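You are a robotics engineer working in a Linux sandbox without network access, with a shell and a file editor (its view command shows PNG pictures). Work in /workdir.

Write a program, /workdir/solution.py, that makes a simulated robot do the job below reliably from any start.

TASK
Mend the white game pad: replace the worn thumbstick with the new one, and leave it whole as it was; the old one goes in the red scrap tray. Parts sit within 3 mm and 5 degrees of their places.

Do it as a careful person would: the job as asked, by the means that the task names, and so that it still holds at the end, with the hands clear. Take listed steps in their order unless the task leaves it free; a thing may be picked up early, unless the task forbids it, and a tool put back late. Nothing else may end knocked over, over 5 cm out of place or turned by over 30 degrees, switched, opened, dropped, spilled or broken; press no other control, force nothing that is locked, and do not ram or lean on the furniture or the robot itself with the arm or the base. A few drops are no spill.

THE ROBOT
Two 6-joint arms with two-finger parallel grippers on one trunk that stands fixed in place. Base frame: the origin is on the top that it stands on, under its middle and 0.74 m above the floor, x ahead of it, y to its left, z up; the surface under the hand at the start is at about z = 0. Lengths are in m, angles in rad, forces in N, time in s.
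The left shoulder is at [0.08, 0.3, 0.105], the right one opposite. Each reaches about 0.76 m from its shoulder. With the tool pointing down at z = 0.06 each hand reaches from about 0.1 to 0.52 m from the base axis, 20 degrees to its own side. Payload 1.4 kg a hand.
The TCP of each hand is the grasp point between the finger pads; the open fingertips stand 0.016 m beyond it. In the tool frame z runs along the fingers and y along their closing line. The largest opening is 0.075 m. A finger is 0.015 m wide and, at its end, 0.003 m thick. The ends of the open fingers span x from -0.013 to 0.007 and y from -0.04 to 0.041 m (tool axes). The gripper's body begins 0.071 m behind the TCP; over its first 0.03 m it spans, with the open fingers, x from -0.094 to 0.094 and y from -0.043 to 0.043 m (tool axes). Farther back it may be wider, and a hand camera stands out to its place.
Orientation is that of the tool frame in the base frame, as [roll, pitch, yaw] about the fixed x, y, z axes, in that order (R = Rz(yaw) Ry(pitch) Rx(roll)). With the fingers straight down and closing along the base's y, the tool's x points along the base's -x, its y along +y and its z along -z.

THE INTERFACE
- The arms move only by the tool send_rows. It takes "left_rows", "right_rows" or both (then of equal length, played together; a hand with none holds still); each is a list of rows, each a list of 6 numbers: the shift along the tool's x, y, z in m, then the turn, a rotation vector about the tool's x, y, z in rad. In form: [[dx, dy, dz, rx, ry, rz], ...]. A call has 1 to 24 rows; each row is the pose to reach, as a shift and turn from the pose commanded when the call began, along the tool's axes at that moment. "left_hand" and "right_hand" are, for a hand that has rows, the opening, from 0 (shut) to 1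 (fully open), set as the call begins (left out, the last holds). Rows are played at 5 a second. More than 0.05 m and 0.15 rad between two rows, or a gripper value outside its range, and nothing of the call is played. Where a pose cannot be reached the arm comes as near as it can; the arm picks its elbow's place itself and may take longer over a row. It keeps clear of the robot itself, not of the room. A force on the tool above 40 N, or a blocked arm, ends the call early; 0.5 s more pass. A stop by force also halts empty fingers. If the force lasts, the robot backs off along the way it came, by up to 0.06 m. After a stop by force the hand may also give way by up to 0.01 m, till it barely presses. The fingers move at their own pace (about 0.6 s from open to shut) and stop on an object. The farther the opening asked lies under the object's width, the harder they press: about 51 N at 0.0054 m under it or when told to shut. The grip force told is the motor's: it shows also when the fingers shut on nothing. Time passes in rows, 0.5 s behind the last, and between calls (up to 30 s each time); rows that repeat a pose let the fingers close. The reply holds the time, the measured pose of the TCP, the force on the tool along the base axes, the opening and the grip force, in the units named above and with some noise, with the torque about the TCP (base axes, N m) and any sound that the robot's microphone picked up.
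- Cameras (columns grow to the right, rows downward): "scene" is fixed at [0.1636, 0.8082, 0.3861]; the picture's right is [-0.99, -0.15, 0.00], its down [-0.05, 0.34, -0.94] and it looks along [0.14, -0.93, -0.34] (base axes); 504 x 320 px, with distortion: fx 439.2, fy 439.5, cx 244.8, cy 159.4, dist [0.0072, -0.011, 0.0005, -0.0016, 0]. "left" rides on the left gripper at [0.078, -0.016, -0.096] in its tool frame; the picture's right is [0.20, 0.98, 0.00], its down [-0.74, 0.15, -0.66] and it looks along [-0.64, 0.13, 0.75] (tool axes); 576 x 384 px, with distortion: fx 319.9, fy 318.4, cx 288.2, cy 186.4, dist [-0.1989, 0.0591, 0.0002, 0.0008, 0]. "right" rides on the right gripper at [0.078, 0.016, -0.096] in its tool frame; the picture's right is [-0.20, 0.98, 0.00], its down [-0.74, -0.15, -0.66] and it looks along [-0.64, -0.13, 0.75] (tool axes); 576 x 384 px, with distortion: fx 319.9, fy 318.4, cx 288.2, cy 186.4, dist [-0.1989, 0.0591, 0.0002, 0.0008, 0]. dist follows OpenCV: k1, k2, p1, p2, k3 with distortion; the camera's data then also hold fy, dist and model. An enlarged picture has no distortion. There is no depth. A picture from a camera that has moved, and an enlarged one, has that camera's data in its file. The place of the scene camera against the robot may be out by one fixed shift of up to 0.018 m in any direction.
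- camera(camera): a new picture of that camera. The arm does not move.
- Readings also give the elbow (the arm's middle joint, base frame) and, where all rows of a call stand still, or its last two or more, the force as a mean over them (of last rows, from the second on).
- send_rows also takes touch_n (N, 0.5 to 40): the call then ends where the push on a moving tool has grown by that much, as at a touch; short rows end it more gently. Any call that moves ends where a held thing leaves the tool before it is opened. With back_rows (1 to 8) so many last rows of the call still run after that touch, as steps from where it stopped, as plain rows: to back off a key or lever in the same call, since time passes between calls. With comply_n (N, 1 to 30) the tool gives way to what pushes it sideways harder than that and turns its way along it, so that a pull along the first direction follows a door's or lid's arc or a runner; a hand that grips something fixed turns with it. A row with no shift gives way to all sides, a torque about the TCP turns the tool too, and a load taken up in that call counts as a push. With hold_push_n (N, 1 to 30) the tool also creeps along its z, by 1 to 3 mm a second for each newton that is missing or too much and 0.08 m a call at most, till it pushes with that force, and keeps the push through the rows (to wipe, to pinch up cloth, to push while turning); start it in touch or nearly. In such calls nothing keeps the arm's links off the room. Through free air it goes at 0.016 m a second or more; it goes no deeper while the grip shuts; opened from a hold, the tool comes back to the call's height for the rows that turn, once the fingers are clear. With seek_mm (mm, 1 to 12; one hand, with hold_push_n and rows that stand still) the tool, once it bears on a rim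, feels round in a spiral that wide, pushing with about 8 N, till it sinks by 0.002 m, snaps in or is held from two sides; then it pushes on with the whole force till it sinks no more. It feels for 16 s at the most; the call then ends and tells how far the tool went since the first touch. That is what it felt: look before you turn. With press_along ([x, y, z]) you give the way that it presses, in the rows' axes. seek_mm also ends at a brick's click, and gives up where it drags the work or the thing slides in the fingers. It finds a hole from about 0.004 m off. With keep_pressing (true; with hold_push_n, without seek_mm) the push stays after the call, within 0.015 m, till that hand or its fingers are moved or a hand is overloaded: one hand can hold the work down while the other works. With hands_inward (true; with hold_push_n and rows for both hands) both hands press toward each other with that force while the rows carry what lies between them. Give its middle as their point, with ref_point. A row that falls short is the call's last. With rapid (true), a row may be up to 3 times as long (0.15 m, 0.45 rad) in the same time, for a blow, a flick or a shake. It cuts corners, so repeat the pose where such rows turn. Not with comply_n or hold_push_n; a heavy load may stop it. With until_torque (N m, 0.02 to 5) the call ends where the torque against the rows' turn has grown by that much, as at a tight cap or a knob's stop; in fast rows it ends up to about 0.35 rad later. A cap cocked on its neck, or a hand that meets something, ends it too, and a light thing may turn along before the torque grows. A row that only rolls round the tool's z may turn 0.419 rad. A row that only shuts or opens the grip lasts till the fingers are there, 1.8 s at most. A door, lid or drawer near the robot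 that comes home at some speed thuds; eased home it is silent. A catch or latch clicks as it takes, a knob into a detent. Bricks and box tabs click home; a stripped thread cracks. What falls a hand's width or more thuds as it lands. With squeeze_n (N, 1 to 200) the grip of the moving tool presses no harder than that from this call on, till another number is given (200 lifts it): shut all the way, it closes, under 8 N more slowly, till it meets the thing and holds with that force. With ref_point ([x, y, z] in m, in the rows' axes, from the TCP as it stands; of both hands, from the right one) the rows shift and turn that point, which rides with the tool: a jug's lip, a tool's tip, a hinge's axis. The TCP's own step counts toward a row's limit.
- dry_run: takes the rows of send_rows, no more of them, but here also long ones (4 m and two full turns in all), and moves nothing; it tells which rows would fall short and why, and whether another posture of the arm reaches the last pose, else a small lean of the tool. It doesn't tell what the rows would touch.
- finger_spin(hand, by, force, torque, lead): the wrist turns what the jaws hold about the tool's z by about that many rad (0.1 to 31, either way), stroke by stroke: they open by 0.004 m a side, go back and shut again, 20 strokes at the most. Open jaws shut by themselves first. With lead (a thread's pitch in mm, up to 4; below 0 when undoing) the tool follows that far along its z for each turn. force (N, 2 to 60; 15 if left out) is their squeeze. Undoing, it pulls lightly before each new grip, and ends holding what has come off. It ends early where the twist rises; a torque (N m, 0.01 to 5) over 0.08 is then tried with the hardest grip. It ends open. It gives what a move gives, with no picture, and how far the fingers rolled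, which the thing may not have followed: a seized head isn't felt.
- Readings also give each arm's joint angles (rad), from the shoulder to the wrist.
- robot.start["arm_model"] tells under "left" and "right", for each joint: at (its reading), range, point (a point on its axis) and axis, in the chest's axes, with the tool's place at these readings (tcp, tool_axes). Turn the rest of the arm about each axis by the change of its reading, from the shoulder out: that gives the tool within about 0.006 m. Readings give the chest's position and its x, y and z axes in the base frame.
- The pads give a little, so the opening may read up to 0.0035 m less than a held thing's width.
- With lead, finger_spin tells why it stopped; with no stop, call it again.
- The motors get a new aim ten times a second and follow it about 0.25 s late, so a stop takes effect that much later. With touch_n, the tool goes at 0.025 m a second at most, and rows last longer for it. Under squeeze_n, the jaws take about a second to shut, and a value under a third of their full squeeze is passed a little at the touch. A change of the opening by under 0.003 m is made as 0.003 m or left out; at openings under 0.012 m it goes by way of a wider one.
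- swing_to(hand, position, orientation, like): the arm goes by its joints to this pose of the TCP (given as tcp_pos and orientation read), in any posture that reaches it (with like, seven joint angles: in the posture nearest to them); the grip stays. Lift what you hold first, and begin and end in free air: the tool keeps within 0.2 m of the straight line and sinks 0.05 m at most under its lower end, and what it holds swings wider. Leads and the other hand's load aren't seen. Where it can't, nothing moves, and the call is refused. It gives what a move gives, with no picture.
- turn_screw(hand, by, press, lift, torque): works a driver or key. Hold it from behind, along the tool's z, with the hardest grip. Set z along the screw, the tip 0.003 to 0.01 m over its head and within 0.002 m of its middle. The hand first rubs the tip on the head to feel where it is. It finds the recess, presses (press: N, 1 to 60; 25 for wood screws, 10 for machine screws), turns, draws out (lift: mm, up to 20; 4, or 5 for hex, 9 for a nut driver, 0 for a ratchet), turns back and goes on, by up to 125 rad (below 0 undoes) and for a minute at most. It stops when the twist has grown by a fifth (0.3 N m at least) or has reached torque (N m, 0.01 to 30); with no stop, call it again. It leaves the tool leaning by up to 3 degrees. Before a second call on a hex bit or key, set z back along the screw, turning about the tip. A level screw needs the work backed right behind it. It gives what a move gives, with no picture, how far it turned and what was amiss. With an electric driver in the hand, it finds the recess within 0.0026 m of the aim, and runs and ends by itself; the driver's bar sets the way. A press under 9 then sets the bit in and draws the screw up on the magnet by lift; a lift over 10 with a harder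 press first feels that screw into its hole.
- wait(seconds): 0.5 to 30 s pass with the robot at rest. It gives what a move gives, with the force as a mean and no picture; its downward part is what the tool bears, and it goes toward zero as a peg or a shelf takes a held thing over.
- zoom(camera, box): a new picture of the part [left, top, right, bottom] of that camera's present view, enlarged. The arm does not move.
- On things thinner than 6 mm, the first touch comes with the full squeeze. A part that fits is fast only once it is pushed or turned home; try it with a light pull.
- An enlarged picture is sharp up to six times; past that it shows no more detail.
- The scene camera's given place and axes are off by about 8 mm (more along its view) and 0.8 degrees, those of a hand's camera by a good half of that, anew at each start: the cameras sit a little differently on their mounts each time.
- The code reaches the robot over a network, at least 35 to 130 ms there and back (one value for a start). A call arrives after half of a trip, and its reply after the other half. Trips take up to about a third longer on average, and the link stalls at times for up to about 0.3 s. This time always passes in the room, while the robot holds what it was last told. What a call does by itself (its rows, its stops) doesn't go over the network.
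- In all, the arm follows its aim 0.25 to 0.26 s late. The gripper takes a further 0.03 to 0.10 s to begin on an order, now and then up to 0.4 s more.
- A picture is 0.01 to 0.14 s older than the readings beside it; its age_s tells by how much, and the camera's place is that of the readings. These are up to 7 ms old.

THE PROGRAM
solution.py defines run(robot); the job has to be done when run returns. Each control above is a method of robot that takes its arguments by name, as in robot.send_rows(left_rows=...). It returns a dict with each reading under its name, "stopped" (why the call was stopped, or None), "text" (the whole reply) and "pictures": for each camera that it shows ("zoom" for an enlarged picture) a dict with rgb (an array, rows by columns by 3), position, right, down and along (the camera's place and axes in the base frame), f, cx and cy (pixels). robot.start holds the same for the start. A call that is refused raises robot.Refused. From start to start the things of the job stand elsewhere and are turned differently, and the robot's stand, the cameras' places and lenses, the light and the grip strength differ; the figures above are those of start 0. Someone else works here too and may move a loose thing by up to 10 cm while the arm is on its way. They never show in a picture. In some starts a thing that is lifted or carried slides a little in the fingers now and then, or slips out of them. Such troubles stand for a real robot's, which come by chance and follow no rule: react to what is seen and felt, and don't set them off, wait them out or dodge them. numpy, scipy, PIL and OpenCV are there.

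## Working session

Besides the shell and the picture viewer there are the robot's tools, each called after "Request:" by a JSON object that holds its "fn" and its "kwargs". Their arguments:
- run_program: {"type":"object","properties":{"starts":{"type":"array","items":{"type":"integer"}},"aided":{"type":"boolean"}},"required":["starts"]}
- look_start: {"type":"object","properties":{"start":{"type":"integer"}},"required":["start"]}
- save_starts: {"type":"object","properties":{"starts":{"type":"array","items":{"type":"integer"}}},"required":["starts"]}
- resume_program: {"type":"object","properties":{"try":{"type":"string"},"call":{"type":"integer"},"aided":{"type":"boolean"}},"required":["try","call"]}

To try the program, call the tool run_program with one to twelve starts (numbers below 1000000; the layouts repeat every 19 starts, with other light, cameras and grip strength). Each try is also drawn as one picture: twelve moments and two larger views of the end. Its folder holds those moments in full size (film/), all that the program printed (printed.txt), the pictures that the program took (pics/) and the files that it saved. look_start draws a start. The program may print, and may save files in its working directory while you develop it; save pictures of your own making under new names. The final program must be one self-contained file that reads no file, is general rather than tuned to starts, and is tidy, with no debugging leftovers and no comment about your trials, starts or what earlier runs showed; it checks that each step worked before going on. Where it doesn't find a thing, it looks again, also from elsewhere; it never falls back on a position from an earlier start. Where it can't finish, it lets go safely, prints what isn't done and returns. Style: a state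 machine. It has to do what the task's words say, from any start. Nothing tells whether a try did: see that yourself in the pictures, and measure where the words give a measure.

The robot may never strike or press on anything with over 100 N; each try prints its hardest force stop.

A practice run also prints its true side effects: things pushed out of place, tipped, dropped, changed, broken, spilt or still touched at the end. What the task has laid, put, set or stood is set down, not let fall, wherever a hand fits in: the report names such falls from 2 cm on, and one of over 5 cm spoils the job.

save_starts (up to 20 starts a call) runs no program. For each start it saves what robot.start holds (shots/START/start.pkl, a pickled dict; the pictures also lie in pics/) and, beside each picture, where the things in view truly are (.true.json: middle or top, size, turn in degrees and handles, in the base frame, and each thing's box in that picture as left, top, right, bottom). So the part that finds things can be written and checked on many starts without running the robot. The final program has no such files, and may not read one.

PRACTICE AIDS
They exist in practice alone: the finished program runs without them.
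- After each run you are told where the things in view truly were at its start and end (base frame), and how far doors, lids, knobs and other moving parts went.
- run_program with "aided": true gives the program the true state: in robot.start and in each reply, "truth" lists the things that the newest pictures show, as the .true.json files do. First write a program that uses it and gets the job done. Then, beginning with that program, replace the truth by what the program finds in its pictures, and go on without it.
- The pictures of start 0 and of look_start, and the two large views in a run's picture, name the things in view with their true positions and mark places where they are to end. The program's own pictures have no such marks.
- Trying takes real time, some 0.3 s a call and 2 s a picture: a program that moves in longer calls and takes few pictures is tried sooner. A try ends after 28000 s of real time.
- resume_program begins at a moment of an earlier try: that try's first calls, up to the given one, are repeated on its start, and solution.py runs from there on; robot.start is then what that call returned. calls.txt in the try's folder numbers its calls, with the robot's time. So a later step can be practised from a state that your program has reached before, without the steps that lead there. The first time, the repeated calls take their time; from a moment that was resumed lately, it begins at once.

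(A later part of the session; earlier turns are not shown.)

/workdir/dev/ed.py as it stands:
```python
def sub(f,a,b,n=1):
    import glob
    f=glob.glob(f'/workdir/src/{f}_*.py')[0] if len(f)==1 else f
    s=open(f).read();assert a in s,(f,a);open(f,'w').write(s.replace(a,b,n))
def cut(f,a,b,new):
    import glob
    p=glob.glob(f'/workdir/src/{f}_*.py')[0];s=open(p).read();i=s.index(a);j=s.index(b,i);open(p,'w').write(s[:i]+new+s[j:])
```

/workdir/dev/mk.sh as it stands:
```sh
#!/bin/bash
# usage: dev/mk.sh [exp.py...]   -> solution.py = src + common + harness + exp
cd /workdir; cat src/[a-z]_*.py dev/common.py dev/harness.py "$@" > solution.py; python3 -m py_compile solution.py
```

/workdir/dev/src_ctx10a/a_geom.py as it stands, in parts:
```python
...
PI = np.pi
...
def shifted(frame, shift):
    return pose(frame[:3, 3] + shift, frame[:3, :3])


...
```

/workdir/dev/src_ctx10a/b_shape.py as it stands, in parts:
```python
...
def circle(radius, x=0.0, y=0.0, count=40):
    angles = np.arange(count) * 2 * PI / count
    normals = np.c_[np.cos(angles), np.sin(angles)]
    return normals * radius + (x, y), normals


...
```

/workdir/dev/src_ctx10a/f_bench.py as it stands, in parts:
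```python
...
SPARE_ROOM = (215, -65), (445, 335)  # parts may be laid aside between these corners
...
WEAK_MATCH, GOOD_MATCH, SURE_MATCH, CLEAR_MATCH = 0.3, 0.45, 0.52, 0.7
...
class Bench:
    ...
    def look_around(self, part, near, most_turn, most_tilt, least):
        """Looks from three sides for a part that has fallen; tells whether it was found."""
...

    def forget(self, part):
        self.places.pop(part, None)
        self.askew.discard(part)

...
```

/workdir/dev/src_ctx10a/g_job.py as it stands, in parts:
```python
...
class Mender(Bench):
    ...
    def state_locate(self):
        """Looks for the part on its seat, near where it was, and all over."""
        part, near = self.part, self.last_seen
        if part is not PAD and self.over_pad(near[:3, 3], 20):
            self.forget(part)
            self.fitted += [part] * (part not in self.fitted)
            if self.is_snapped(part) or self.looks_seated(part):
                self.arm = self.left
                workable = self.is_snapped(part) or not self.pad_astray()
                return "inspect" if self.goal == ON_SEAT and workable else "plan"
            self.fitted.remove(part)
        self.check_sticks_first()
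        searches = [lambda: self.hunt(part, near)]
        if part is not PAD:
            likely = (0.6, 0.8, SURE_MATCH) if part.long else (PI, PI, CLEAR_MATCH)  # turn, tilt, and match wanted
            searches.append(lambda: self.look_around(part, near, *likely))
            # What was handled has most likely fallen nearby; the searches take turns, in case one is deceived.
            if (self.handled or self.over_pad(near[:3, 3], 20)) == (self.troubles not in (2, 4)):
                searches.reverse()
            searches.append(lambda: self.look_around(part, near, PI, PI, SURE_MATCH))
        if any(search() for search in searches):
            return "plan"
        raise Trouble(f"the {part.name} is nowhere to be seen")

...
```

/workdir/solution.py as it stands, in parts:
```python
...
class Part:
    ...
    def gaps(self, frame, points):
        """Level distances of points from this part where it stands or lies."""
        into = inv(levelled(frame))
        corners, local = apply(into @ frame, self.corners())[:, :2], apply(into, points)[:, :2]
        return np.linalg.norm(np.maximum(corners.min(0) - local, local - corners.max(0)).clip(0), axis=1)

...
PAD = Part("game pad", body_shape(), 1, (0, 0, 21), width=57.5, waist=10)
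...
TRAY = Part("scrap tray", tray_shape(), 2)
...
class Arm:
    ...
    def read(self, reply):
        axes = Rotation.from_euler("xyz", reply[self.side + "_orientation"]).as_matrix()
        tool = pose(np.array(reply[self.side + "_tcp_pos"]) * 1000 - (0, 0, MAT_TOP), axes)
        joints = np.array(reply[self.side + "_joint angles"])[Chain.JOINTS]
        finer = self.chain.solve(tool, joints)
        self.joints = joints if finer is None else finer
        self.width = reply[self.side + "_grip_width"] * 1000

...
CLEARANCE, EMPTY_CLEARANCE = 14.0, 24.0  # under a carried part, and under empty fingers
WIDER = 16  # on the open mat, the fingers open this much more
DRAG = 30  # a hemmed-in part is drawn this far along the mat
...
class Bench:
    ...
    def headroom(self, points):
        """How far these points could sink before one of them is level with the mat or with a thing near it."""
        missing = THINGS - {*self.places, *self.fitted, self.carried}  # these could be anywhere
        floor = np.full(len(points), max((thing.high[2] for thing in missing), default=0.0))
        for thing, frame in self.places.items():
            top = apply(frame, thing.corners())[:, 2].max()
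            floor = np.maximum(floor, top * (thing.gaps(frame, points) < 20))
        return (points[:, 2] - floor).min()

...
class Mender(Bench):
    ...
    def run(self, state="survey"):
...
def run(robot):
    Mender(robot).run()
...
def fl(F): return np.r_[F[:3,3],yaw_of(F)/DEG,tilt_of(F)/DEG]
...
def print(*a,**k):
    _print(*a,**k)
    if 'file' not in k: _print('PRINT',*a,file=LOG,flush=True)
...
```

View /workdir/dev/m.png

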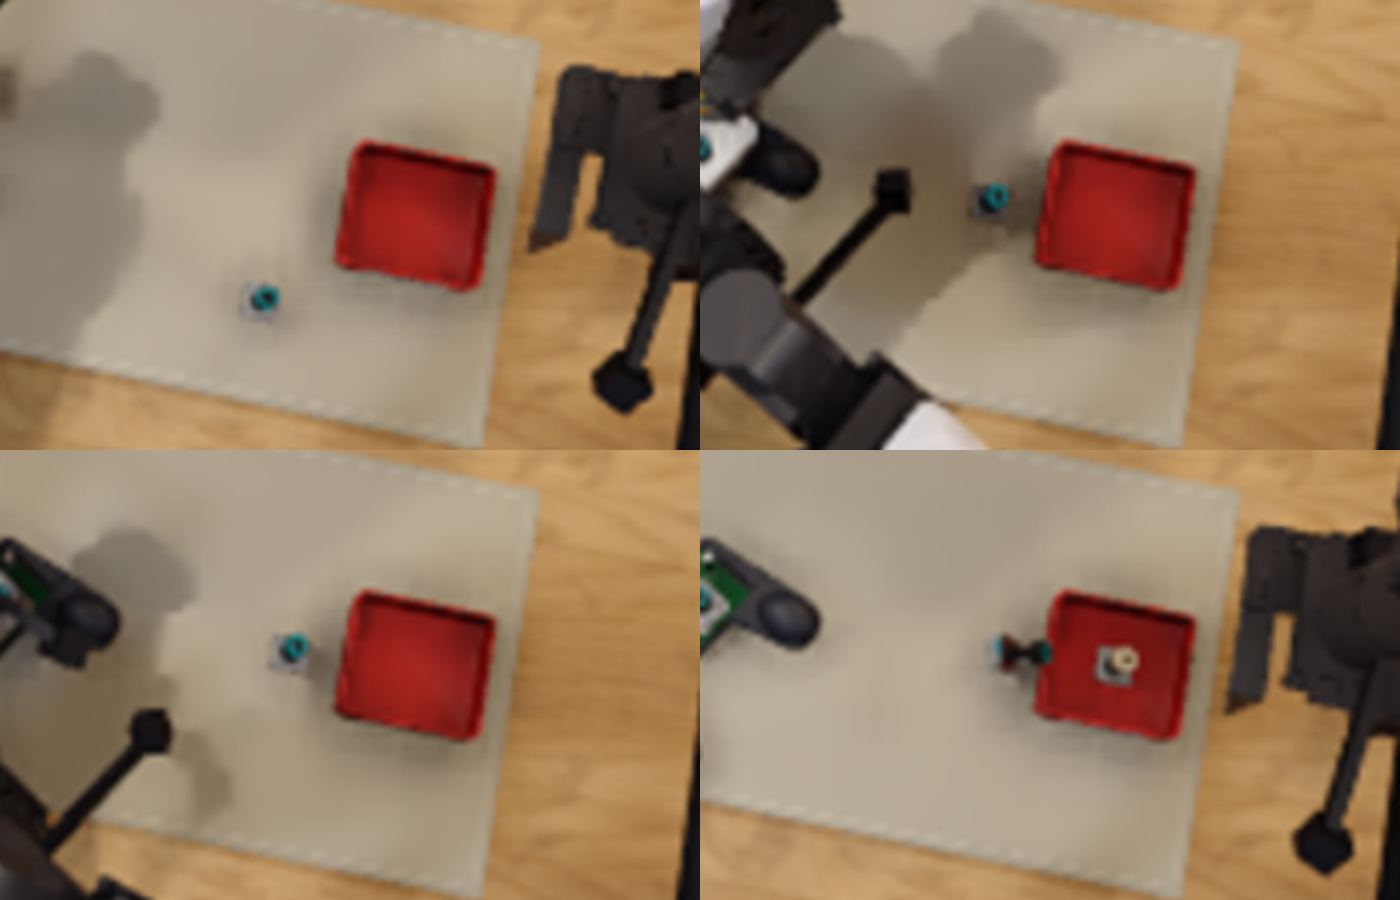

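```bash
cd /workdir; cat src/c_parts.py
```

```text
# --------------------------------------------------------------------------
# The parts, each with its origin at the level of its underside.  The pad's
# frame lies on the mat under the face plate: x to the disc, y off the grips.
# --------------------------------------------------------------------------
STICK_PLACES = [(-26, -7), (26, -7)]
POST_PLACES = [(-51, 9), (51, 9)]
LOCK_PLACE = (0, 8)


def body_shape():
    shape = Shape()
    corners, radii = [(34.05, -28.95), (49.6, -80.6), (86.2, -80.3), (67.95, 28.85)], [6.2, 16.5, 16.4, 12]
    outline = polygon(corners + [(-x, y) for x, y in corners[::-1]], radii + radii[::-1], 2.5)
    shape.loft(outline, wall(0, 14, 3.75, 2.7), DARK, foot=False)
    shape.paint(oblong(120, 49, step=2), 14.3, GREEN)
    shape.loft(circle(3.1, *LOCK_PLACE, 24), [(0, 14.3), (0, 30.8), (1.25, 33)], LIGHT)
    for side, stick, post in zip((-1, 1), STICK_PLACES, POST_PLACES):
        shape.block(oblong(28, 38, 13, 62 * side, -56), 14, 26)
        shape.block(oblong(3, 50, 0.1, 62 * side), 14, 21)
        shape.loft(oblong(27.7, 7.2, 1.5, 44 * side, 31.2), wall(1.6, 12.2, 2.6, 2.6), DARK, foot=False)
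        shape.loft(circle(3.62, *post, 24), [(0, 14.3), (0, 43.5), (1.25, 45.4)], LIGHT)
        outer, inner = (oblong(size, size, 0.05, *stick, 1.2) for size in (29.1, 27))
        shape.loft(outer, wall(14.3, 19.6), LIGHT, solid=False)
        shape.loft(hole(inner), wall(14.3, 19.6), LIGHT, crease=LIGHT, foot=False, solid=False)
        shape.block(outer, 14, 19.6, [inner])
    return shape


def plate_shape():
    shape = Shape()
    outline = oblong(131.5, 57.6, 4.8, step=2.5)
    shape.loft(outline, wall(0, 26, 2.5), ANY, solid=False)
    holes = [circle(10.6, *place) for place in STICK_PLACES] + [circle(4.42, *place, 24) for place in POST_PLACES]
    for ring in holes:
        shape.loft(hole(ring), wall(24, 26), LIGHT, crease=LIGHT, foot=False, solid=False)
    shape.block(outline, 24, 26, holes, shrink=2.8)
    shape.block(outline, 0, 24, [oblong(127, 53, 4)], shrink=0.4)
    for x in (-11, 11):
        shape.paint(oblong(9.2, 4.3, 0.3, x, 16.05, 1), 26.3, DARK)
    return shape


def bracket_shape():
    shape = Shape()
    outline = oblong(84, 43.6, y=-2.7, step=2)
    holes = [circle(10, *place) for place in STICK_PLACES] + [circle(3.9, *LOCK_PLACE, 24)]
    for ring in [outline] + [hole(ring) for ring in holes]:
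        shape.loft(ring, wall(6.3, 8), ANY, crease=ANY, foot=False, solid=False)
    shape.block(outline, 6.3, 8, holes)
    for y in (-23.7, 18.3):
        shape.block(oblong(84.6, 2.2, y=y), 0, 7)
    return shape


def cap_shape():
    shape = Shape()
    shape.loft(circle(6.5, count=64), wall(0, 9.2, 0.8), ORANGE)
    return shape


def cap_marks():
    """The groove under its lid and the hole in its underside."""
    shape = Shape()
    points, normals = circle(6.55, count=64)
    ring, out = np.c_[points, np.full(64, 6.7)], np.c_[normals, np.zeros(64)]
    shape.add(ring, np.roll(ring, -1, 0), out, out, -UP, DARK, DARK)
    shape.paint(circle(3.2), 0, DARK, pose(rotation=rot((PI, 0, 0))))
    return shape


def stick_shape(worn):
    shape = Shape()
    shape.loft(oblong(24.2, 24.2, step=1), wall(0, 10.4), ANY, crease=ANY)
    for k in range(4):
        side = pose(rotation=rot((0, 0, k * PI / 2)) @ rot((PI / 2, 0, 0)))
        shape.paint(oblong(13.7, 4.35, y=7.45, step=0.7), 12.1, TEAL, side)
    shape.loft(circle(7.42, count=32), wall(10.4, 11.5), DARK)
    shape.loft(circle(3, count=24), wall(16, 32.1), DARK, foot=False)
    shape.loft(circle(8.47), wall(32.1, 41.05, 1.75), ANY if worn else DARK, foot=False)
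    if not worn:
        shape.paint(circle(6.42), 41.35, TEAL)
        shape.paint(hole(circle(4.5)), 41.35, TEAL)
    return shape


def disc_shape():
    shape = Shape()
    shape.loft(circle(11.8), wall(0, 9.3, 1.6), BLUE)
    for x, y in circle(6.92, count=4)[0]:
        shape.loft(circle(3.78, x, y, 20), wall(9.3, 10.4), YELLOW)
    return shape


def cross_shape():
    shape = Shape()
    arm = [(11.3, -3.75, 0), (11.3, 3.75, 0), (4.5, 3.75, 0), (3.75, 4.5, 0)]
    corners = np.vstack([apply(flat(0, 0, 0, k * PI / 2), arm)[:, :2] for k in range(4)])
    shape.loft(polygon(corners, [0.4, 0.4, 0.05, 0.05] * 4, 1), wall(0, 9.7, 0.4), DARK)
    return shape


def tray_shape():
    shape = Shape()
    outer, inner = oblong(101, 91, 8, step=2.5), oblong(95, 85, 5, step=2.5)
    shape.loft(outer, wall(0, 25, 1.5), RED, solid=False)
    shape.block(outer, 0, 25, [inner], shrink=1.5)
    shape.block(outer, 0, 4)
    return shape


def fingertip_shape(width):
    """Those edges of the open fingers that stand out against the mat, in the tool's frame."""
    shape = Shape()
    for side in (-1, 1):
        mirror = np.array([1, side, 1])
        for start, end, faces, out, count in (
                ((6.25, 3.35, 13.3), (6.28, 5.3, 2.2), ((1, 0, 0), (-1, 0, 0)), (0, 1, 0), 12),
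                ((6.5, 1.25, 16), (6.5, 2.35, 16), ((1, 0, 0), (-1, 0, 0)), (0, 0, 1), 4),
                ((3.9, 0, 16), (-3.7, 0, 16), ((0, -1, 0), (0, 0, 1)), (0, -1, 0.2), 8),
                ((-7.5, 0, 13.4), (-26.6, 0.27, -8.7), ((0, -1, 0), (-1, 0, 0)), (0, -1, 0), 12)):
            line = (np.linspace(start, end, count + 1) + (0, width / 2, 0)) * mirror
            shape.add(line[:-1], line[1:], faces[0] * mirror, faces[1] * mirror, out * mirror, DARK, -1)
    return shape


# Corners (x, y outwards from the inner face, z) of convex bodies that hold one finger and its rail.
FINGER_BODIES = [
    [(x, y, z) for z, xs, thick in ((16, (6.5, -5.5), 3), (0, (6.5, -19.5), 5.7), (-12, (10, -30), 8))
     for x in xs for y in (0, thick)],
    [(x, y, z) for z, xs, thick in ((-5, (8, -24), 6.5), (-60, (24, -70), 25)) for x in xs for y in (0, thick)],
    [(x, y, z) for x in (12, -94) for y in (-40, 30) for z in (-60, -90)]]
FINGER_LENGTH = 16.0  # from the TCP to the fingertips


@functools.lru_cache(64)
def hand_points(opening):
    """Points all over the fingers and the front of the gripper's body, in the tool's frame."""
    rears = {0: -6, 2: -8, 5: -10, 9: -14, 14: -18, 20: -24, 28: -32, 38: -45, 48: -60, 56: -77, 63: -94}
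    fingers = [(x, side * (opening / 2 + y), FINGER_LENGTH - back) for back, rear in rears.items()
               for x in np.linspace(rear, 7 + 0.2 * max(back - 16, 0), 7)
               for y in np.linspace(0, 3.3 + 0.17 * back + 0.16 * max(back - 21, 0), 3) for side in (-1, 1)]
    return np.array(fingers + list(itertools.product(np.linspace(-94, 94, 13), (-43, -21, 0, 21, 43), (-71,))))


class Part:
    """A thing of the job: how it looks, how it is held, and how it goes onto the pad."""

    def __init__(self, name, shape, folds, grip=(0, 0, 0), yaw=0.0, width=0, opening=75, waist=4.8, deeper=0.0,
                 seat=None, entries=(), hold=None, push_yaw=0.0, spot=None, marks=Shape()):
        self.name, self.shape = name, shape
        self.marked = shape + marks  # with faint edges that tell which way up it lies
        self.folds = folds  # how often it looks the same in one turn
        self.grasp = pointing_down(grip, yaw)  # the tool in the part's frame
        self.width, self.opening = width, opening
        self.waist = waist  # height of the middle of the faces that are gripped
        self.deeper = deeper  # the fingers reach this much farther down where it is on its seat
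        self.seat = seat  # its pose in the pad's frame
        self.entries = entries  # heights over the seat: where it meets a post or socket, and where it is past that
        self.hold = hold  # push fits only: where the pad is held down while it is pulled off
        self.push_yaw = push_yaw  # push fits only: how the hand is turned to press it home
        self.spot = spot  # where it is best laid aside
        self.low, self.high = shape.edges[:, :3].min(0) * (1, 1, 0), shape.edges[:, :3].max(0)
        self.middle, self.long = (self.low + self.high) / 2, self.high[0] > 30

    def corners(self, margin=0.0):
        return np.array(list(itertools.product(*zip(self.low - margin, self.high + margin))))

    def lowest(self, frame):
        """The height of its lowest point in a pose."""
        points = self.corners() if self.long else self.shape.edges[:, :3]
        return apply(frame, points)[:, 2].min()

    def plan(self, z=0.0):
        """Points all over its plan."""
        xs, ys = (np.linspace(a, b, int((b - a) / 15) + 2) for a, b in zip(self.low[:2], self.high[:2]))
        return np.array(list(itertools.product(xs, ys, (z,))))

    def footprint(self):
        """Its plan, and where the open fingers stand beside it."""
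        fingers = [(x, side * (self.opening / 2 + 8), self.grasp[2, 3]) for x in (-15, 5) for side in (-1, 1)]
        return np.vstack([self.plan(), apply(self.grasp, fingers)])

    def gaps(self, frame, points):
        """Level distances of points from this part where it stands or lies."""
        into = inv(levelled(frame))
        corners, local = apply(into @ frame, self.corners())[:, :2], apply(into, points)[:, :2]
        return np.linalg.norm(np.maximum(corners.min(0) - local, local - corners.max(0)).clip(0), axis=1)

    def pinches(self):
        """Each pair of faces that the fingers can take it by: a pose between them, y across, and their distance."""
        if not self.long:
            yaws = np.arange(0, 360, 90 if self is CROSS else 15) * DEG
            return [(pointing_down((0, 0, self.waist), yaw), self.width) for yaw in yaws]
        pinches = [(pointing_down((x * self.high[0], self.middle[1], self.waist)), self.width)
                   for x in np.linspace(-0.8, 0.8, 9)]
        pinches += [(pose((0, y, self.middle[2]), rot((PI / 2, 0, 0))), self.high[2])
                    for y in (self.low[1] + 4, self.high[1] - 4)]
        return [(pinch @ flat(0, 0, 0, yaw), width) for pinch, width in pinches for yaw in (0, PI)]


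# Where a fingertip holds the pad down (x, y, z), and how far its hand then leans away.
ON_PLATE, ON_GRIP = (0, -19, 40, 55 * DEG), (-62, -55, 31, 46 * DEG)
CROSS = Part("direction cross", cross_shape(), 4, (-2.5, 0, 18.5), width=22.2, opening=36,
             seat=flat(*POST_PLACES[0], 40), entries=[(5.4, 1.5)], hold=ON_PLATE, spot=(255, 185))
DISC = Part("button disc", disc_shape(), 4, (0, 0, 18.5), width=22.7, opening=38,
            seat=flat(*POST_PLACES[1], 40), entries=[(5.4, 1.5)], hold=ON_PLATE, spot=(275, 245))
PLATE = Part("face plate", plate_shape(), 1, (0, 0, 24), width=57.3, waist=16,
             seat=flat(0, 0, 14), entries=[(17.1, 13), (7.4, 3)], hold=ON_GRIP,
             push_yaw=PI / 2, spot=(380, 190))
CAP = Part("lock cap", cap_shape(), 24, (0, 1, 18.5), PI / 2, width=12, opening=25,
           seat=flat(*LOCK_PLACE, 27), entries=[(6, 1.3)], hold=ON_GRIP,
           push_yaw=PI / 2, spot=(280, 305), marks=cap_marks())
BRACKET = Part("stick bracket", bracket_shape(), 1, (0, -2.7, 16.7), width=43, opening=58, waist=4, deeper=3,
               seat=flat(0, 0, 19), entries=[(29.8, 21.5), (7.7, 2.8)], spot=(385, 295))
WORN, SOUND, NEW = (
    Part(name, stick_shape(name.startswith("worn")), 4, (0, 0, 46), width=15.8, opening=32, waist=36.5,
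         entries=[(5.6, 3)], spot=spot)
    for name, spot in (("worn thumbstick", (265, -10)), ("sound thumbstick", (250, 130)),
                       ("new thumbstick", (230, -50))))
PAD = Part("game pad", body_shape(), 1, (0, 0, 21), width=57.5, waist=10)
PAD.high[2] = 56
TRAY = Part("scrap tray", tray_shape(), 2)
THINGS = {CROSS, DISC, PLATE, CAP, BRACKET, WORN, SOUND, NEW, PAD, TRAY}
```

```bash
cd /workdir; cat > dev/e_12a.py <<'EOF'
exec(open('/workdir/dev/ed.py').read())
sub('f','''WIDER = 16  #''','''ASTRAY = 100  # a loose part may have been moved this far since it was seen
WIDER = 16  #''')
sub('f','''            floor = np.maximum(floor, top * (thing.gaps(frame, points) < 20))
''','''            doubt = 0 if thing in (PAD, TRAY) or self.carried is PAD else ASTRAY  # the pad is not lifted high
            floor = np.maximum(floor, top * (thing.gaps(frame, points) < 20 + doubt))
''')
EOF
python3 dev/e_12a.py; cat dev/rs.sh; cat dev/resume_.py; dev/rs.sh 091_start134:236; tail -5 solution.py; python3 -c "import ast;ast.parse(open('solution.py').read())"
```

```text
#!/bin/bash
# usage: dev/rs.sh RUN:call [RUN:call ...] [exp.py]   (the one whose time matches is resumed)
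cd /workdir; L=""; X=""
for a in "$@"; do if [[ $a == *.py ]]; then X="$X $a"; else L="$L('${a%%:*}',${a##*:}),"; fi; done
echo "RESUME=[$L]" > dev/resume_.py; dev/mk.sh dev/resume_.py $X
RESUME=[('081_start121',332),]
        else: Mender(robot).run()
    finally: pickle.dump(REC,open('rec.pkl','wb'));pickle.dump((GO,PL),open('go.pkl','wb'))
wrap_(Arm,'creep_up',lambda s,r,d:log('   creep',round(d,1),'z %.1f'%s.tool[2,3],MM[0] and tw(MM[0].carried_off_seat()).round(1)))
MM=[None];wrap_(Mender,'run',before=lambda s,*a:MM.__setitem__(0,s))
RESUME=[('091_start134',236),]
```

Request:
{"fn": "resume_program", "kwargs": {"try": "091_start134", "call": 236}}

```text
start 134: the program ran to its end; ended at 779 s after 283 calls; force stops 0; side effects: none; picture: runs/092_start134/film.png
truly, at the start (base frame, m): game pad body middle [0.312, 0.154, 0.029], turned -68.0 degrees; thumbstick middle [0.275, -0.145, 0.027], turned -90.0 degrees; thumbstick middle [0.336, 0.136, 0.041], turned -68.0 degrees; face plate middle [0.333, 0.162, 0.033], turned -68.0 degrees; direction cross middle [0.322, 0.213, 0.051], turned -68.0 degrees; button disc middle [0.36, 0.119, 0.052], turned -68.0 degrees; worn thumbstick middle [0.317, 0.184, 0.041], turned -68.0 degrees; red scrap tray top [0.355, -0.24, 0.01], turned -90.0 degrees; red scrap tray middle [0.355, -0.24, 0.019], turned -90.0 degrees; black video plug middle [0.399, 0.5, 0.006], turned 180.0 degrees; black video plug middle [0.361, 0.5, 0.006], turned -180.0 degrees; white usb plug middle [0.436, 0.5, 0.006], turned -180.0 degrees; yellow network plug middle [0.324, 0.498, 0.007], turned 180.0 degrees; white usb plug middle [0.474, 0.5, 0.006], turned 180.0 degrees; blue usb plug middle [0.511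, 0.5, 0.006], turned -180.0 degrees; beige work mat middle [0.355, 0.015, 0.003], turned -90.0 degrees
truly, at the end (base frame, m): game pad body middle [0.309, 0.154, 0.029], turned -70.0 degrees; thumbstick middle [0.315, 0.184, 0.041], turned -70.0 degrees; thumbstick middle [0.333, 0.135, 0.041], turned -70.0 degrees; stick bracket middle [0.328, 0.161, 0.029], turned -70.0 degrees; face plate middle [0.331, 0.162, 0.033], turned -70.0 degrees; direction cross middle [0.322, 0.213, 0.051], turned -70.0 degrees; button disc middle [0.356, 0.117, 0.052], turned -71.0 degrees; worn thumbstick middle [0.356, -0.24, 0.031], turned 0.0 degrees; red scrap tray top [0.355, -0.24, 0.01], turned -90.0 degrees; red scrap tray middle [0.355, -0.24, 0.019], turned -90.0 degrees; yellow network plug middle [0.324, 0.498, 0.007], turned 180.0 degrees; black video plug middle [0.361, 0.5, 0.006], turned -180.0 degrees; yellow network plug middle [0.286, 0.498, 0.007], turned -180.0 degrees; black video plug middle [0.399, 0.5, 0.006], turned 180.0 degrees; green audio plug middle [0.249, 0.498, 0.006], turned 180.0 degrees; white usb plug middle [0.436, 0.5, 0.006], turned -180.0 degrees
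Done: worn thumbstick into the tray
Done: new thumbstick onto its seat
Done: sound thumbstick checked
Done: stick bracket onto its seat
Done: sound thumbstick checked
Done: new thumbstick checked
Done: lock cap onto its seat
Done: face plate onto its seat
Done: direction cross onto its seat
Done: button disc onto its seat
Done: game pad back to its place
The game pad is mended.
```

```bash
cd /workdir; cp -r src dev/src_ctx11a; cat src/e_arm.py
```

```text
# --------------------------------------------------------------------------
# The arms.  Their joints are springs with dry friction, and their readings
# are off by some degrees: moves are planned in joint space with the friction
# allowed for, and every sighting of a thing lying flat corrects the readings.
# The world is the base frame, lifted to the top of the mat.
# --------------------------------------------------------------------------
MAT_TOP = 6.0
STIFFNESS = np.array([80, 80, 80, 10, 10, 10]) * 1000.0  # N mm / rad
FRICTION = np.array([9.5, 25, 19, 24, 18, 16]) / 1000  # lag of a moving link behind its aim, rad
PLAY = np.array([3, 2, 1, 3, 2.5, 1.2]) / 1000  # a motor leads its link by up to this
PLAY_RATE = np.array([0.75, 0.08, 0.05, 0.12, 0.15, 0.09])
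RUN_UP = np.array([8, -20, -25, 26, 16, 16]) / 1000  # moves every joint, but the tool only upwards
CURB = np.array([12, 32, 21, 26, 20, 18]) / 1000  # with more lead than this, a run-up overshoots
STRAY = 8.0  # however the joints are off, the TCP truly lies about so near to where it is read
SHOULDER = np.eye(6)[1]  # this joint alone moves a hand near the mat almost plumb


class Trouble(Exception):
    """Something did not go as planned; the message says what."""


class Stopped(Trouble):
    """The robot ended a move early."""


class Chain:
    """Forward and inverse kinematics of one arm."""

    JOINTS = [0, 1, 3, 4, 5, 6]

    def __init__(self, model, chest):
        origin = np.array(chest) * 1000 - (0, 0, MAT_TOP)
        self.rest = np.array(model["at"])[self.JOINTS]
        self.low, self.high = np.array(model["range"])[self.JOINTS].T
        self.points = np.array(model["point"])[self.JOINTS] * 1000 + origin
        self.axes = unit(np.array(model["axis"])[self.JOINTS])
        axes = Rotation.from_matrix(np.array(model["tool_axes"]).T).as_matrix()
        self.tool = pose(np.array(model["tcp"]) * 1000 + origin, axes)

    def motion(self, joints):
        """The tool's pose, and its shift and turn (base axes) for each joint."""
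        frame, axes, points = np.eye(4), np.empty((6, 3)), np.empty((6, 3))
        for i, (axis, point) in enumerate(zip(self.axes, self.points)):
            axes[i], points[i] = frame[:3, :3] @ axis, apply(frame, point)
            turn = rot(axis * (joints[i] - self.rest[i]))
            frame = frame @ pose(point - turn @ point, turn)
        frame = frame @ self.tool
        return frame, np.vstack([np.cross(axes, frame[:3, 3] - points).T, axes.T])

    def forward(self, joints):
        return self.motion(joints)[0]

    def solve(self, target, joints):
        """Joint angles for a pose, found from those given; None if there are none."""
        scale = np.array([1, 1, 1, 200, 200, 200])
        for _ in range(40):
            frame, slopes = self.motion(joints)
            error = scale * np.r_[target[:3, 3] - frame[:3, 3], rotvec(target[:3, :3] @ frame[:3, :3].T)]
            if np.abs(error).max() < 0.01:
                return joints
            slopes = slopes * scale[:, None]
            step = np.linalg.solve(slopes.T @ slopes + 4 * np.eye(6), slopes.T @ error)
            joints = joints + step * min(1, 0.4 / np.abs(step).max())
        return None

    def seed(self, target):
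        """The resting posture, turned towards a pose."""
        joints = self.rest.copy()
        way = target[:2, 3] - self.points[0, :2]
        joints[0] = np.arctan2(way[1], way[0]) * self.axes[0, 2]
        frame, slopes = self.motion(joints)
        joints[5] += yaw_of(target @ inv(frame)) * np.sign(slopes[5, 5])
        return joints

    def margin(self, joints):
        return min((joints - self.low).min(), (self.high - joints).min())


class Arm:
    """One arm with its gripper and camera."""

    def __init__(self, robot, side, listener):
        self.robot, self.side, self.listener = robot, side, listener
        self.chain = Chain(robot.start["arm_model"][side], robot.start["chest position"])
        self.read(robot.start)
        self.aim = self.joints.copy()  # joint angles of the pose last commanded
        self.aim_known = False
        self.sag, self.friction = np.zeros(6), FRICTION  # a sliding joint's aim less its reading: sag +- friction
        self.bias = np.zeros(6)  # true less read joint angles, here
        self.doubt = np.diag(np.full(6, 0.04 ** 2))  # covariance of the bias
        picture = robot.start["pictures"][side]
        self.lens = {key: picture[key] for key in ("f", "cx", "cy", "dist")}
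        self.lens["size"] = np.array(picture["rgb"].shape[1::-1], float)
        axes = Rotation.from_matrix(np.c_[picture["right"], picture["down"], picture["along"]])
        camera = pose(np.array(picture["position"]) * 1000 - (0, 0, MAT_TOP), axes.as_matrix())
        self.mount = inv(self.chain.forward(self.joints)) @ camera
        self.calibrated = False

    def read(self, reply):
        axes = Rotation.from_euler("xyz", reply[self.side + "_orientation"]).as_matrix()
        tool = pose(np.array(reply[self.side + "_tcp_pos"]) * 1000 - (0, 0, MAT_TOP), axes)
        joints = np.array(reply[self.side + "_joint angles"])[Chain.JOINTS]
        finer = self.chain.solve(tool, joints)
        self.joints = joints if finer is None else finer
        self.width = reply[self.side + "_grip_width"] * 1000

    def call(self, control, **arguments):
        """Makes the robot move, and takes in its reply."""
        try:
            reply = control(**arguments)
        except self.robot.Refused as refusal:
            raise Trouble(f"a move of the {self.side} arm was refused: {refusal}")
        before, lines = self.joints, reply["text"].splitlines()
        self.read(reply)
        self.listener(reply)
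        way = np.abs(self.joints - before)
        growth = 0.0015 + 0.15 * np.minimum(way, 0.1) + 0.1 * way[1:4].max() ** 0.5 * min(way.max(), 0.1)
        self.doubt = self.doubt + spread(*growth)
        excess = np.sqrt(np.maximum(np.diag(self.doubt) / 0.04 ** 2, 1))
        self.doubt = self.doubt / np.outer(excess, excess)
        reason = reply["stopped"] or next((line for line in lines if "out of reach" in line), None)
        if reason:
            self.halt(reply)
            raise Stopped(f"the {self.side} arm was stopped: {reason}")

    def halt(self, reply):
        """After a stop the aim lies about where the arm is."""
        self.read(reply)
        self.aim, self.aim_known = self.joints.copy(), False

    @property
    def links(self):
        """The best guess of the true joint angles."""
        return self.joints + self.bias - np.clip(PLAY_RATE * (self.aim - self.joints), -PLAY, PLAY)

    @property
    def tool(self):
        return self.chain.forward(self.links)

    def joints_for(self, target, margin=0.05):
        """True joint angles for a pose, or None if it is out of reach."""
        links = self.chain.solve(target, self.chain.seed(target))
        return links if links is not None and self.chain.margin(links - self.bias) > margin else None

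    def reaches(self, target, margin=0.07):
        return self.joints_for(shifted(target, 8 * UP), margin) is not None

    def nearly(self, target):
        """True joint angles for a pose, the tool leaning outwards as far as it must to get there."""
        axis = np.cross(unit(np.r_[target[:2, 3] - self.chain.points[0, :2], 0]), UP)
        for margin, lean in itertools.product((0.05, 0.0), np.arange(0, 26, 2) * DEG):
            links = self.joints_for(pose(target[:3, 3], rot(axis * lean) @ target[:3, :3]), margin)
            if links is not None:
                return links
        raise Trouble(f"the {self.side} arm cannot reach {np.round(target[:3, 3])}")

    # ---- moving ----

    def play(self, aims, opening=None, **options):
        """Sends joint aims as rows, with more rows between them where a step is too long."""
        joints = [self.aim]
        for after in np.clip(aims, self.chain.low + 0.015, self.chain.high - 0.015):
            shift, turn = distance(self.chain.forward(joints[-1]), self.chain.forward(after))
            joints += list(np.linspace(joints[-1], after, int(max(shift / 45, turn / 0.135)) + 2)[1:])
        if opening is not None:
            options[self.side + "_hand"] = float(np.clip(opening / 75, 0, 1))
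        for first in range(1, len(joints), 24):
            start, batch = inv(self.chain.forward(self.aim)), joints[first:first + 24]
            rows = np.array([twist(start @ self.chain.forward(j)) for j in batch]) / (1000, 1000, 1000, 1, 1, 1)
            self.call(self.robot.send_rows, **{self.side + "_rows": rows.round(7).tolist()}, **options)
            self.aim = batch[-1]

    def aim_for(self, links, ways=0.0):
        """The aim that brings the links to these angles, each joint sliding its way (+1, -1, or 0 at ease)."""
        return links - self.bias + self.sag + ways * self.friction

    def follow(self, path, opening=None):
        """Takes the links along a list of true joint angles; gives each joint's last stretch in one direction."""
        before, stretch, aims = self.links, np.zeros(6), []
        for links in path:
            step = np.where(np.abs(links - before) > 0.0008, links - before, 0)
            turning = (step != 0) & (step * stretch <= 0)
            stretch = np.where(turning, step, stretch + step)
            if turning.any():
                aims.append(self.aim_for(before, np.sign(stretch) * np.where(turning, 0.7, 1)))
            before = before + step
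            aims.append(self.aim_for(before, np.sign(stretch)))
        self.play(aims + aims[-1:], opening)
        return stretch

    def adapt(self, links, ways, gain):
        """Learns the lead that joints need when they slide these ways, from where they have stopped."""
        step = gain * np.clip(links - self.links, -0.015, 0.015) * np.abs(ways) / 2
        self.sag = (self.sag + step).clip(-0.025, 0.025)
        self.friction = (self.friction + ways * step).clip(0.4 * FRICTION, 1.8 * FRICTION)

    def curb_rising(self):
        """Where there is little room above: limits the joints' lead for a run-up, and keeps that for landing."""
        ways = np.sign(RUN_UP)
        excess = np.maximum(ways * self.sag + self.friction - CURB, 0) / 2
        self.sag, self.friction = self.sag - ways * excess, self.friction - excess

    def route(self, *targets, step=25.0):
        """True joint angles along straight lines from here through these poses."""
        path = []
        for start, target in zip((self.tool,) + targets, targets):
            shift, turn = distance(start, target)
            count = int(max(shift / step, turn / 0.11)) + 1
            path += [self.nearly(between(start, target, (i + 1) / count)) for i in range(count)]
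        return path

    def go(self, *targets, step=25.0, opening=None):
        """Goes straight from pose to pose, slowing down at the end; does not stay much too low."""
        path = [self.links] + self.route(*targets, step=step)
        path = path[1:-1] + [path[-1] + rest * (path[-2] - path[-1]) for rest in (0.4, 0.1, 0)]
        for _ in range(3):
            rising = self.follow(path, opening) * np.sign(RUN_UP) > 0.008
            self.adapt(path[-1], rising * np.sign(RUN_UP), 0.6)
            if self.tool[2, 3] > targets[-1][2, 3] - 4:
                break
            path = path[-1:]

    def land(self, links, run_up=1.0, lead_in=None):
        """Comes down to these angles with all joints sliding the same way as ever."""
        before, ways = self.links, -np.sign(RUN_UP)
        if run_up < 1:
            self.curb_rising()
        path = lead_in or [before + run_up * RUN_UP]
        self.follow(path + [links + rest * run_up * RUN_UP for rest in (1, 0.5, 0.2, 0.05, 0)])
        self.adapt(links, ways, 0.45)
        # A joint that was past its goal, and still is, may have stuck in the run-up.
        stuck = np.minimum((before - links) * ways, (self.links - links) * ways) > 0.003
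        self.adapt(links, -ways * stuck, 0.6)

    def dipped(self, links, drop):
        """These joint angles, with the shoulder alone turned so that the tool is that much lower."""
        return links - SHOULDER * drop / self.chain.motion(links)[1][2, 1]

    def dip(self, drop):
        """Sinks (or rises) by the shoulder alone; friction keeps the other joints where they are."""
        links, aims = self.links, []
        for share in np.r_[np.linspace(0, 1, int(abs(drop) / 3) + 2), 1]:
            aims.append(np.where(SHOULDER, self.aim_for(self.dipped(links, share * drop), np.sign(drop)), self.aim))
        self.play(aims)

    def creep_up(self, way):
        """Rises by the shoulder alone, step by step, so as not to overshoot."""
        height = self.tool[2, 3] + way
        for _ in range(12):
            short = height - self.tool[2, 3]
            if short > 1.5:
                self.play([self.dipped(self.aim, -share * short) for share in (0.35, 0.7, 1, 1)])

    def touch_down(self, dips=4):
        """Sinks until something bears the hand or its load."""
        for _ in range(dips):
            height = self.tool[2, 3]
            self.dip(8)
            if height - self.tool[2, 3] < 5:
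                return self.strain(self.links, (-2, 0, 0))
        raise Trouble(f"the {self.side} hand finds nothing to bear on")

    def resync(self):
        """In free air: commands the present pose outright, so that the aim is known again."""
        aim = self.aim_for(self.links)
        target = self.chain.forward(aim)
        try:
            self.call(self.robot.swing_to, hand=self.side, position=((target[:3, 3] + MAT_TOP * UP) / 1000).tolist(),
                      orientation=Rotation.from_matrix(target[:3, :3]).as_euler("xyz").tolist(),
                      like=np.insert(aim, 2, 0).tolist())
        except Trouble:
            return  # too near the other arm for a swing; the aim is nearly right as it is
        self.aim, self.aim_known = aim, True

    def grip(self, opening, squeeze=200):
        """Opens or shuts the fingers, with the arm at ease."""
        self.play([self.aim_for(self.links)])
        try:
            self.play([self.aim] * (3 if opening else 6), opening, squeeze_n=squeeze)
        except Stopped:
            self.play([self.aim] * 4, opening, squeeze_n=squeeze)

    def strain(self, links, forces):
        """Makes the tool, held at these angles, pull upwards (or push) with one force after another."""
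        give = self.chain.motion(links)[1][2] / STIFFNESS
        aims = []
        for force in forces:
            # The other joints get a little less, so that their friction holds them when the part gives.
            shares = np.where(SHOULDER, force, np.sign(force) * max(abs(force) - 3, 0))
            aims.append(self.aim_for(links, -np.sign(force) * SHOULDER) + shares * give)
        self.play(aims)

    # ---- seeing ----

    def cover(self):
        bodies = [(np.array(body) + (0, self.width / 2, 0)) * (1, side, 1)
                  for body in FINGER_BODIES for side in (-1, 1)]
        return [ConvexHull(apply(inv(self.mount), body)) for body in bodies]

    def picture(self, points=None, most=5.0):
        """An undistorted picture, enlarged as far as these world points allow."""
        self.rein_in()
        lens, size = self.lens, self.lens["size"]
        box = np.r_[0, 0, size]
        if points is not None:
            local = apply(inv(self.tool @ self.mount), points)
            plane = (local[:, :2] / np.maximum(local[:, 2:], 20)).clip(-1.2, 1.2)
            square = np.minimum(np.sum(plane ** 2, 1, keepdims=True), 1.8)
            plane *= 1 + lens["dist"][0] * square + lens["dist"][1] * square ** 2
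            pixels = (plane * lens["f"] + (lens["cx"], lens["cy"])).clip(0, size)
            half = np.clip((np.ptp(pixels, axis=0) / size).max(), 1 / most, 1) * size / 2
            middle = ((pixels.min(0) + pixels.max(0)) / 2).clip(half, size - half)
            box = np.r_[middle - half, middle + half]
        reply = self.robot.zoom(camera=self.side, box=box.tolist())
        self.listener(reply)
        return View(reply["pictures"]["zoom"], self.tool @ self.mount, self.cover())

    def calibrate(self):
        """Finds the camera's true place on the hand from the open fingertips; tells whether it has."""
        tips = [(x, y, z) for x, z in ((12, 22), (-28, -10), (12, 0)) for y in (-50, 50)]
        view = self.picture(apply(self.tool, tips))
        view.camera, view.cover = self.mount, ()
        shape, covariance = fingertip_shape(75), spread(7, 7, 7, 0.006, 0.006, 0.006)
        depths = [pose(depth * self.mount[:3, 2]) for depth in np.arange(-21, 22, 1.5)]
        starts = search(view, shape, depths, 15, shrink=2, keep=4)
        fit = best(refine(view, shape, start, np.eye(4), covariance) for start in starts)
        if fit.score > 0.65:
            self.mount, self.calibrated = inv(fit.frame) @ self.mount, True
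        return self.calibrated

    def rein_in(self):
        """Keeps the bias, and the doubt about it, to what shifts the TCP by no more than is likely."""
        slopes = self.chain.motion(self.joints)[1][:3]
        variances, ways = np.linalg.eigh(slopes @ self.doubt @ slopes.T)
        slopes = ways.T @ slopes
        gain = self.doubt @ slopes.T * np.maximum(variances - STRAY ** 2, 0) / variances ** 2
        shift = slopes @ self.bias
        self.bias = self.bias - gain @ (shift - shift.clip(-1.5 * STRAY, 1.5 * STRAY))
        self.doubt = self.doubt - gain @ slopes @ self.doubt

    def sway(self, frame):
        """How a thing seems to move, in its own frame, with an error in each joint's bias."""
        tool, slopes = self.chain.motion(self.links)
        shift = slopes[:3] + np.cross(slopes[3:].T, frame[:3, 3] - tool[:3, 3]).T
        return -np.vstack([frame[:3, :3].T @ shift, frame[:3, :3].T @ slopes[3:]])

    def expect(self, frame, play, turn):
        """Covariance of the seeming pose of a thing on the mat whose place is known to play and turn."""
        sway, axes = self.sway(frame), np.kron(np.eye(2), frame[:3, :3])
        return sway @ self.doubt @ sway.T + axes.T @ spread(play, play, 0.2, 0.002, 0.002, turn) @ axes

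    def learn(self, fit, guess, covariance):
        """Corrects the bias from the fit of a thing on the mat, and gives that thing's pose."""
        seen = inv(self.tool) @ fit.frame
        gain = self.doubt @ self.sway(guess).T @ np.linalg.inv(covariance)
        self.bias = self.bias + gain @ twist(inv(guess) @ fit.frame)
        self.doubt = self.doubt - gain @ (covariance - fit.covariance) @ gain.T
        return self.tool @ seen
```

```bash
cd /workdir; python3 dev/lg.py 091_start134 350 500 | cut -c1-160 | grep -v "r thumbstick 0\.[012]\|l thumbstick 0\.[012]" | head -40; python3 dev/lg.py 091_start135 228 256 -v | cut -c1-160 | head -50
```

```text
091_start134
 (#350 thumbstick 0.14) (#351 thumbstick 0.09) (#352 thumbstick 0.12) (#353 thumbstick 0.09) <PRINT Trouble in state 'find': the new thumbstick is nowhere to be
091_start135
#233 l bracket 0.68 len 100 d [0.2 -0.1 -2.9 -0. -0.5 0.3]
[233] NEXT t=414
PRINT Done: stick bracket aside
[233] PLAN ('sound thumbstick', 'checked') t=414 real=664
[233] REVIEW t=414
#236 l pad 0.74 len 68 d [-3. 1. 3.7 0. 0.6 -0.3]
#237 l thumbstick 0.72 len 86 d [0. -0.1 -0.4 0.1 -0.2 0.]
OFF sound thumbstick [0.1 -0.4 0.2]
[237] NEXT t=420
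PRINT Done: sound thumbstick checked
[237] PLAN ('worn thumbstick', 'into the tray') t=420 real=671
way right [300. 83. 14. -36. 0.] -> [306. -180. 4. 0. 0.] True
[237] FIND t=420
go right [6.4 8. 4.9]
#241 r pad 0.76 len 88 d [-3.4 3.6 -5.3 0.5 -0.1 2.6]
#242 r thumbstick 0.70 len 100 d [0.3 -0.6 1.8 -0.9 -1.4 -0.2]
OFF worn thumbstick [0.7 1.8 1.7]
PRINT Trouble in state 'find': the worn thumbstick is not on its seat
[242] RECOVER t=433
grip (32,) w 32.0
[245] LOCATE t=441
#250 l pad 0.75 len 94 d [2.8 0.9 -0.4 0.1 -0.2 -2.1]
#251 l thumbstick 0.64 len 100 d [0.2 0.5 0.8 1.3 -1.2 -0.2]
OFF worn thumbstick [0.5 0.8 1.8]
[251] PLAN ('worn thumbstick', 'into the tray') t=453 real=710
way right [299. 83. 14. -35. 0.] -> [306. -180. 4. 0. 0.] True
[251] FIND t=453
#255 r pad 0.75 len 89 d [-1.2 -2. -0. -0. -0.1 1.9]
#256 r thumbstick 0.64 len 91 d [0. -0.4 0.1 -0.6 -0.3 -0.9]
OFF worn thumbstick [0.4 0.1 1.1]
[256] GRASP t=465
land [-0.1 -0.1 3.6 0.2 -0.2 0.2] lead [-10. 22. 12. -18. -20. -20.]
```

```bash
cd /workdir; cat > dev/e_12b.py <<'EOF'
exec(open('/workdir/dev/ed.py').read())
sub('f','''    def forget(self, part):
''','''    def comb(self, part, near):
        """Looks farther afield, for a part that was moved before it fell; tells whether it was found."""
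        spots = [shifted(near, (*shift, 0)) for shift in circle(0.85 * ASTRAY, count=6)[0]]
        spots = [spot for spot in spots if SPARE_ROOM[0][0] < spot[0, 3] < SPARE_ROOM[1][0]]
        return any(self.look_around(part, spot, PI, PI, CLEAR_MATCH) for spot in spots)

    def forget(self, part):
''')
sub('g','''            searches.append(lambda: self.look_around(part, near, PI, PI, SURE_MATCH))
''','''            searches += [lambda: self.look_around(part, near, PI, PI, SURE_MATCH), lambda: self.comb(part, near)]
''')
EOF
python3 dev/e_12b.py; grep -n "LOCATE\|RECOVER\|TAKE_STOCK" runs/091_start134/log.txt | head; cat dev/x_br.py; cat dev/harness.py | tail -60
```

```text
339:[353] RECOVER ('new thumbstick', 'onto its seat') t=661 real=1131
341:[356] TAKE_STOCK ('new thumbstick', 'onto its seat') t=672 real=1133
342:[356] LOCATE ('new thumbstick', 'onto its seat') t=672 real=1133
467:[495] RECOVER ('new thumbstick', 'onto its seat') t=1257 real=2059
469:[498] TAKE_STOCK ('new thumbstick', 'onto its seat') t=1335 real=2067
470:[498] LOCATE ('new thumbstick', 'onto its seat') t=1335 real=2067
591:[635] RECOVER ('new thumbstick', 'onto its seat') t=1972 real=3098
593:[638] TAKE_STOCK ('new thumbstick', 'onto its seat') t=2050 real=3104
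594:[638] LOCATE ('new thumbstick', 'onto its seat') t=2050 real=3104
722:[780] RECOVER ('new thumbstick', 'onto its seat') t=2615 real=3890
def main(m,state):
    m.steps=m.steps[:1]
    Mender.state_finish=lambda s:None
    m.run(state)
    def _b(s,_n=_n):
        save(s,_n[6:]);log('[%d] %s'%(s.left.robot.n,_n[6:].upper()),(s.part.name,s.goal) if s.steps else '','t=%.0f real=%.0f'%(s.left.robot.last['time'],time.time()-T0))
    wrap_(Mender,_n,before=_b)
def _pic(s,v,*a,**k):
    v.rec=dict(n=s.robot.n,side=s.side,jpg=cv2.imencode('.jpg',v.rgb,[1,97])[1],v={k:([b.points for b in x] if k=='cover' else x) for k,x in v.__dict__.items() if k not in('rgb','image')},tool=s.tool,mount=s.mount,width=s.width,fits=[],truth=s.robot.truth)
    REC.append(v.rec)
wrap_(Arm,'picture',_pic)
def _match(s,fit,view,part,guess,*a):
    view.rec['fits'].append(dict(part=part.name,frame=fit.frame,guess=guess,score=fit.score,fitted=[p.name for p in s.fitted],carried=s.carried and s.carried.name,in_hand=s.in_hand,places={p.name:f for p,f in s.places.items()},seats={p.name:f for p,f in s.seats.items()}))
    log('   #%d'%view.rec['n'],view.rec['side'][0],part.name.split()[-1],'%.2f'%fit.score,'len %d'%(100*fit.share),'d',tw(inv(guess)@fit.frame).round(1))
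wrap_(Bench,'match',_match)
wrap_(Arm,'calibrate',lambda s,f:log('   calib #%d'%s.robot.n,s.side,'%.2f'%LASTBEST[0].score,tw(LASTBEST[0].frame).round(1)))
LASTBEST=[None];_best=best
def best(f):
    LASTBEST[0]=_best(f);return LASTBEST[0]
def _go(s,r,*t,**k):
    d=s.tool[:3,3]-t[-1][:3,3]
    GO.append((s.robot.n,s.side,d,t[-1][:3,3],s.sag,s.friction))
    if np.abs(d).max()>6: log('   go',s.side,d.round(1))
GO=[];PL=[]
wrap_(Arm,'go',_go)
wrap_(Arm,'follow',lambda s,r,path,*a:PL.append((s.robot.n,s.side,len(path),r,s.aim,s.joints,path[-1]-s.links)))
def _cg(s,r): log('   INHAND',s.carried.name.split()[-1],'%.2f'%LASTFIT[0].score,tw(inv(s._ih)@s.in_hand).round(1))
wrap_(Bench,'check_grip',_cg,lambda s:setattr(s,'_ih',s.in_hand))
LASTFIT=[None];_refine=refine
def refine(*a,**k):
    LASTFIT[0]=_refine(*a,**k);return LASTFIT[0]
def _F(s): return np.array(s.robot.last[s.side+'_contact_force'])
wrap_(Arm,'land',lambda s,r,links,*a,**k:log('   land',tw(inv(s.chain.forward(links))@s.tool).round(1),'lead',((s.sag-np.sign(RUN_UP)*s.friction)*1000).round()))
wrap_(Arm,'dip',lambda s,r,d:log('   dip',round(d,1),'z %.1f'%s.tool[2,3],_F(s)),lambda s,d:log('   from z %.1f'%s.tool[2,3]))
wrap_(Arm,'strain',lambda s,r,l,f:log('   strain',s.side,np.round(f[-1],1),tw(inv(s.chain.forward(l))@s.tool).round(1),_F(s)))
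wrap_(Arm,'grip',lambda s,r,*a:log('   grip',a,'w %.1f'%s.width))
wrap_(Mender,'measure',lambda s,r:log('   MEASURE',tw(s.carried_off_seat()).round(1)))
wrap_(Bench,'off_seat',lambda s,r,arm,p:log('   OFF',p.name,(r*(1,1,57.3)).round(1)))
wrap_(Mender,'state_plan_pinch',lambda s,r:log('   pinch',s.arm.side,'part',fl(s.places[s.part]).round(1),'grasp',s.grasp[:3,3].round(1),'lean %.0f %.0f'%(lean_of(s.places[s.part]@s.grasp)/DEG,lean_of(s.grasp)/DEG),s.width,s.opening))
wrap_(Mender,'state_unload',lambda s,r:log('   unload to',fl(s.target).round(1),r))
def _po(s,r,view,part,*a):
    for f in r[:1]: view.rec['fits'].append(dict(part=part.name,frame=f.frame,guess=f.frame,score=f.score,fitted=[p.name for p in s.fitted],carried=None,in_hand=s.in_hand,places={p.name:f for p,f in s.places.items()},seats={p.name:f for p,f in s.seats.items()}))
    log('   PORE #%d'%view.rec['n'],*['%.2f %s'%(f.proof,fl(f.frame).round(1)) for f in r[:3]])
wrap_(Bench,"trace_askew",lambda s,r,part,g,*a:log("   ASKEW #%d %.2f"%(s.left.robot.n,r.proof),fl(r.frame).round(1),"d",tw(inv(g)@r.frame).round(1)))
wrap_(Bench,'pore_over',_po)
wrap_(Mender,'state_plan',lambda s,r:r in('find','steady') and log('   way',s.arm.side,fl(s.place_of(s.part)).round(),'->',fl(s.target).round(),s.last_leg))
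_print=print
def print(*a,**k):
    _print(*a,**k)
    if 'file' not in k: _print('PRINT',*a,file=LOG,flush=True)
def run(robot):
    robot=Counted(robot)
    try:
        if 'RESUME' in globals():
            def when(r): return next(float(l.split()[1]) for l in open(f'/workdir/runs/{r[0]}/calls.txt') if l.split()[0]==str(r[1]))
            r=min(RESUME,key=lambda r:abs(when(r)-robot.start['time']));log('resumed',r)
            m,state=load(robot,*r)
            if 'main' in globals(): main(m,state)
            else: m.run(state)
        elif 'main' in globals(): main(robot)
        else: Mender(robot).run()
    finally: pickle.dump(REC,open('rec.pkl','wb'));pickle.dump((GO,PL),open('go.pkl','wb'))
wrap_(Arm,'creep_up',lambda s,r,d:log('   creep',round(d,1),'z %.1f'%s.tool[2,3],MM[0] and tw(MM[0].carried_off_seat()).round(1)))
MM=[None];wrap_(Mender,'run',before=lambda s,*a:MM.__setitem__(0,s))
```

```bash
cd /workdir; cat > dev/x_comb.py <<'EOF'
def main(m,state):
    m.steps=m.steps[:1]
    Mender.state_finish=lambda s:None
    ok=m.comb(m.part,m.last_seen)
    print('comb',ok,ok and fl(m.places[m.part]).round(1))
    if ok:
        m.troubles=4
        m.run('plan')
EOF
dev/rs.sh 091_start134:356 dev/x_comb.py; python3 -c "import ast;ast.parse(open('solution.py').read())" && echo ok
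```

```text
ok
```

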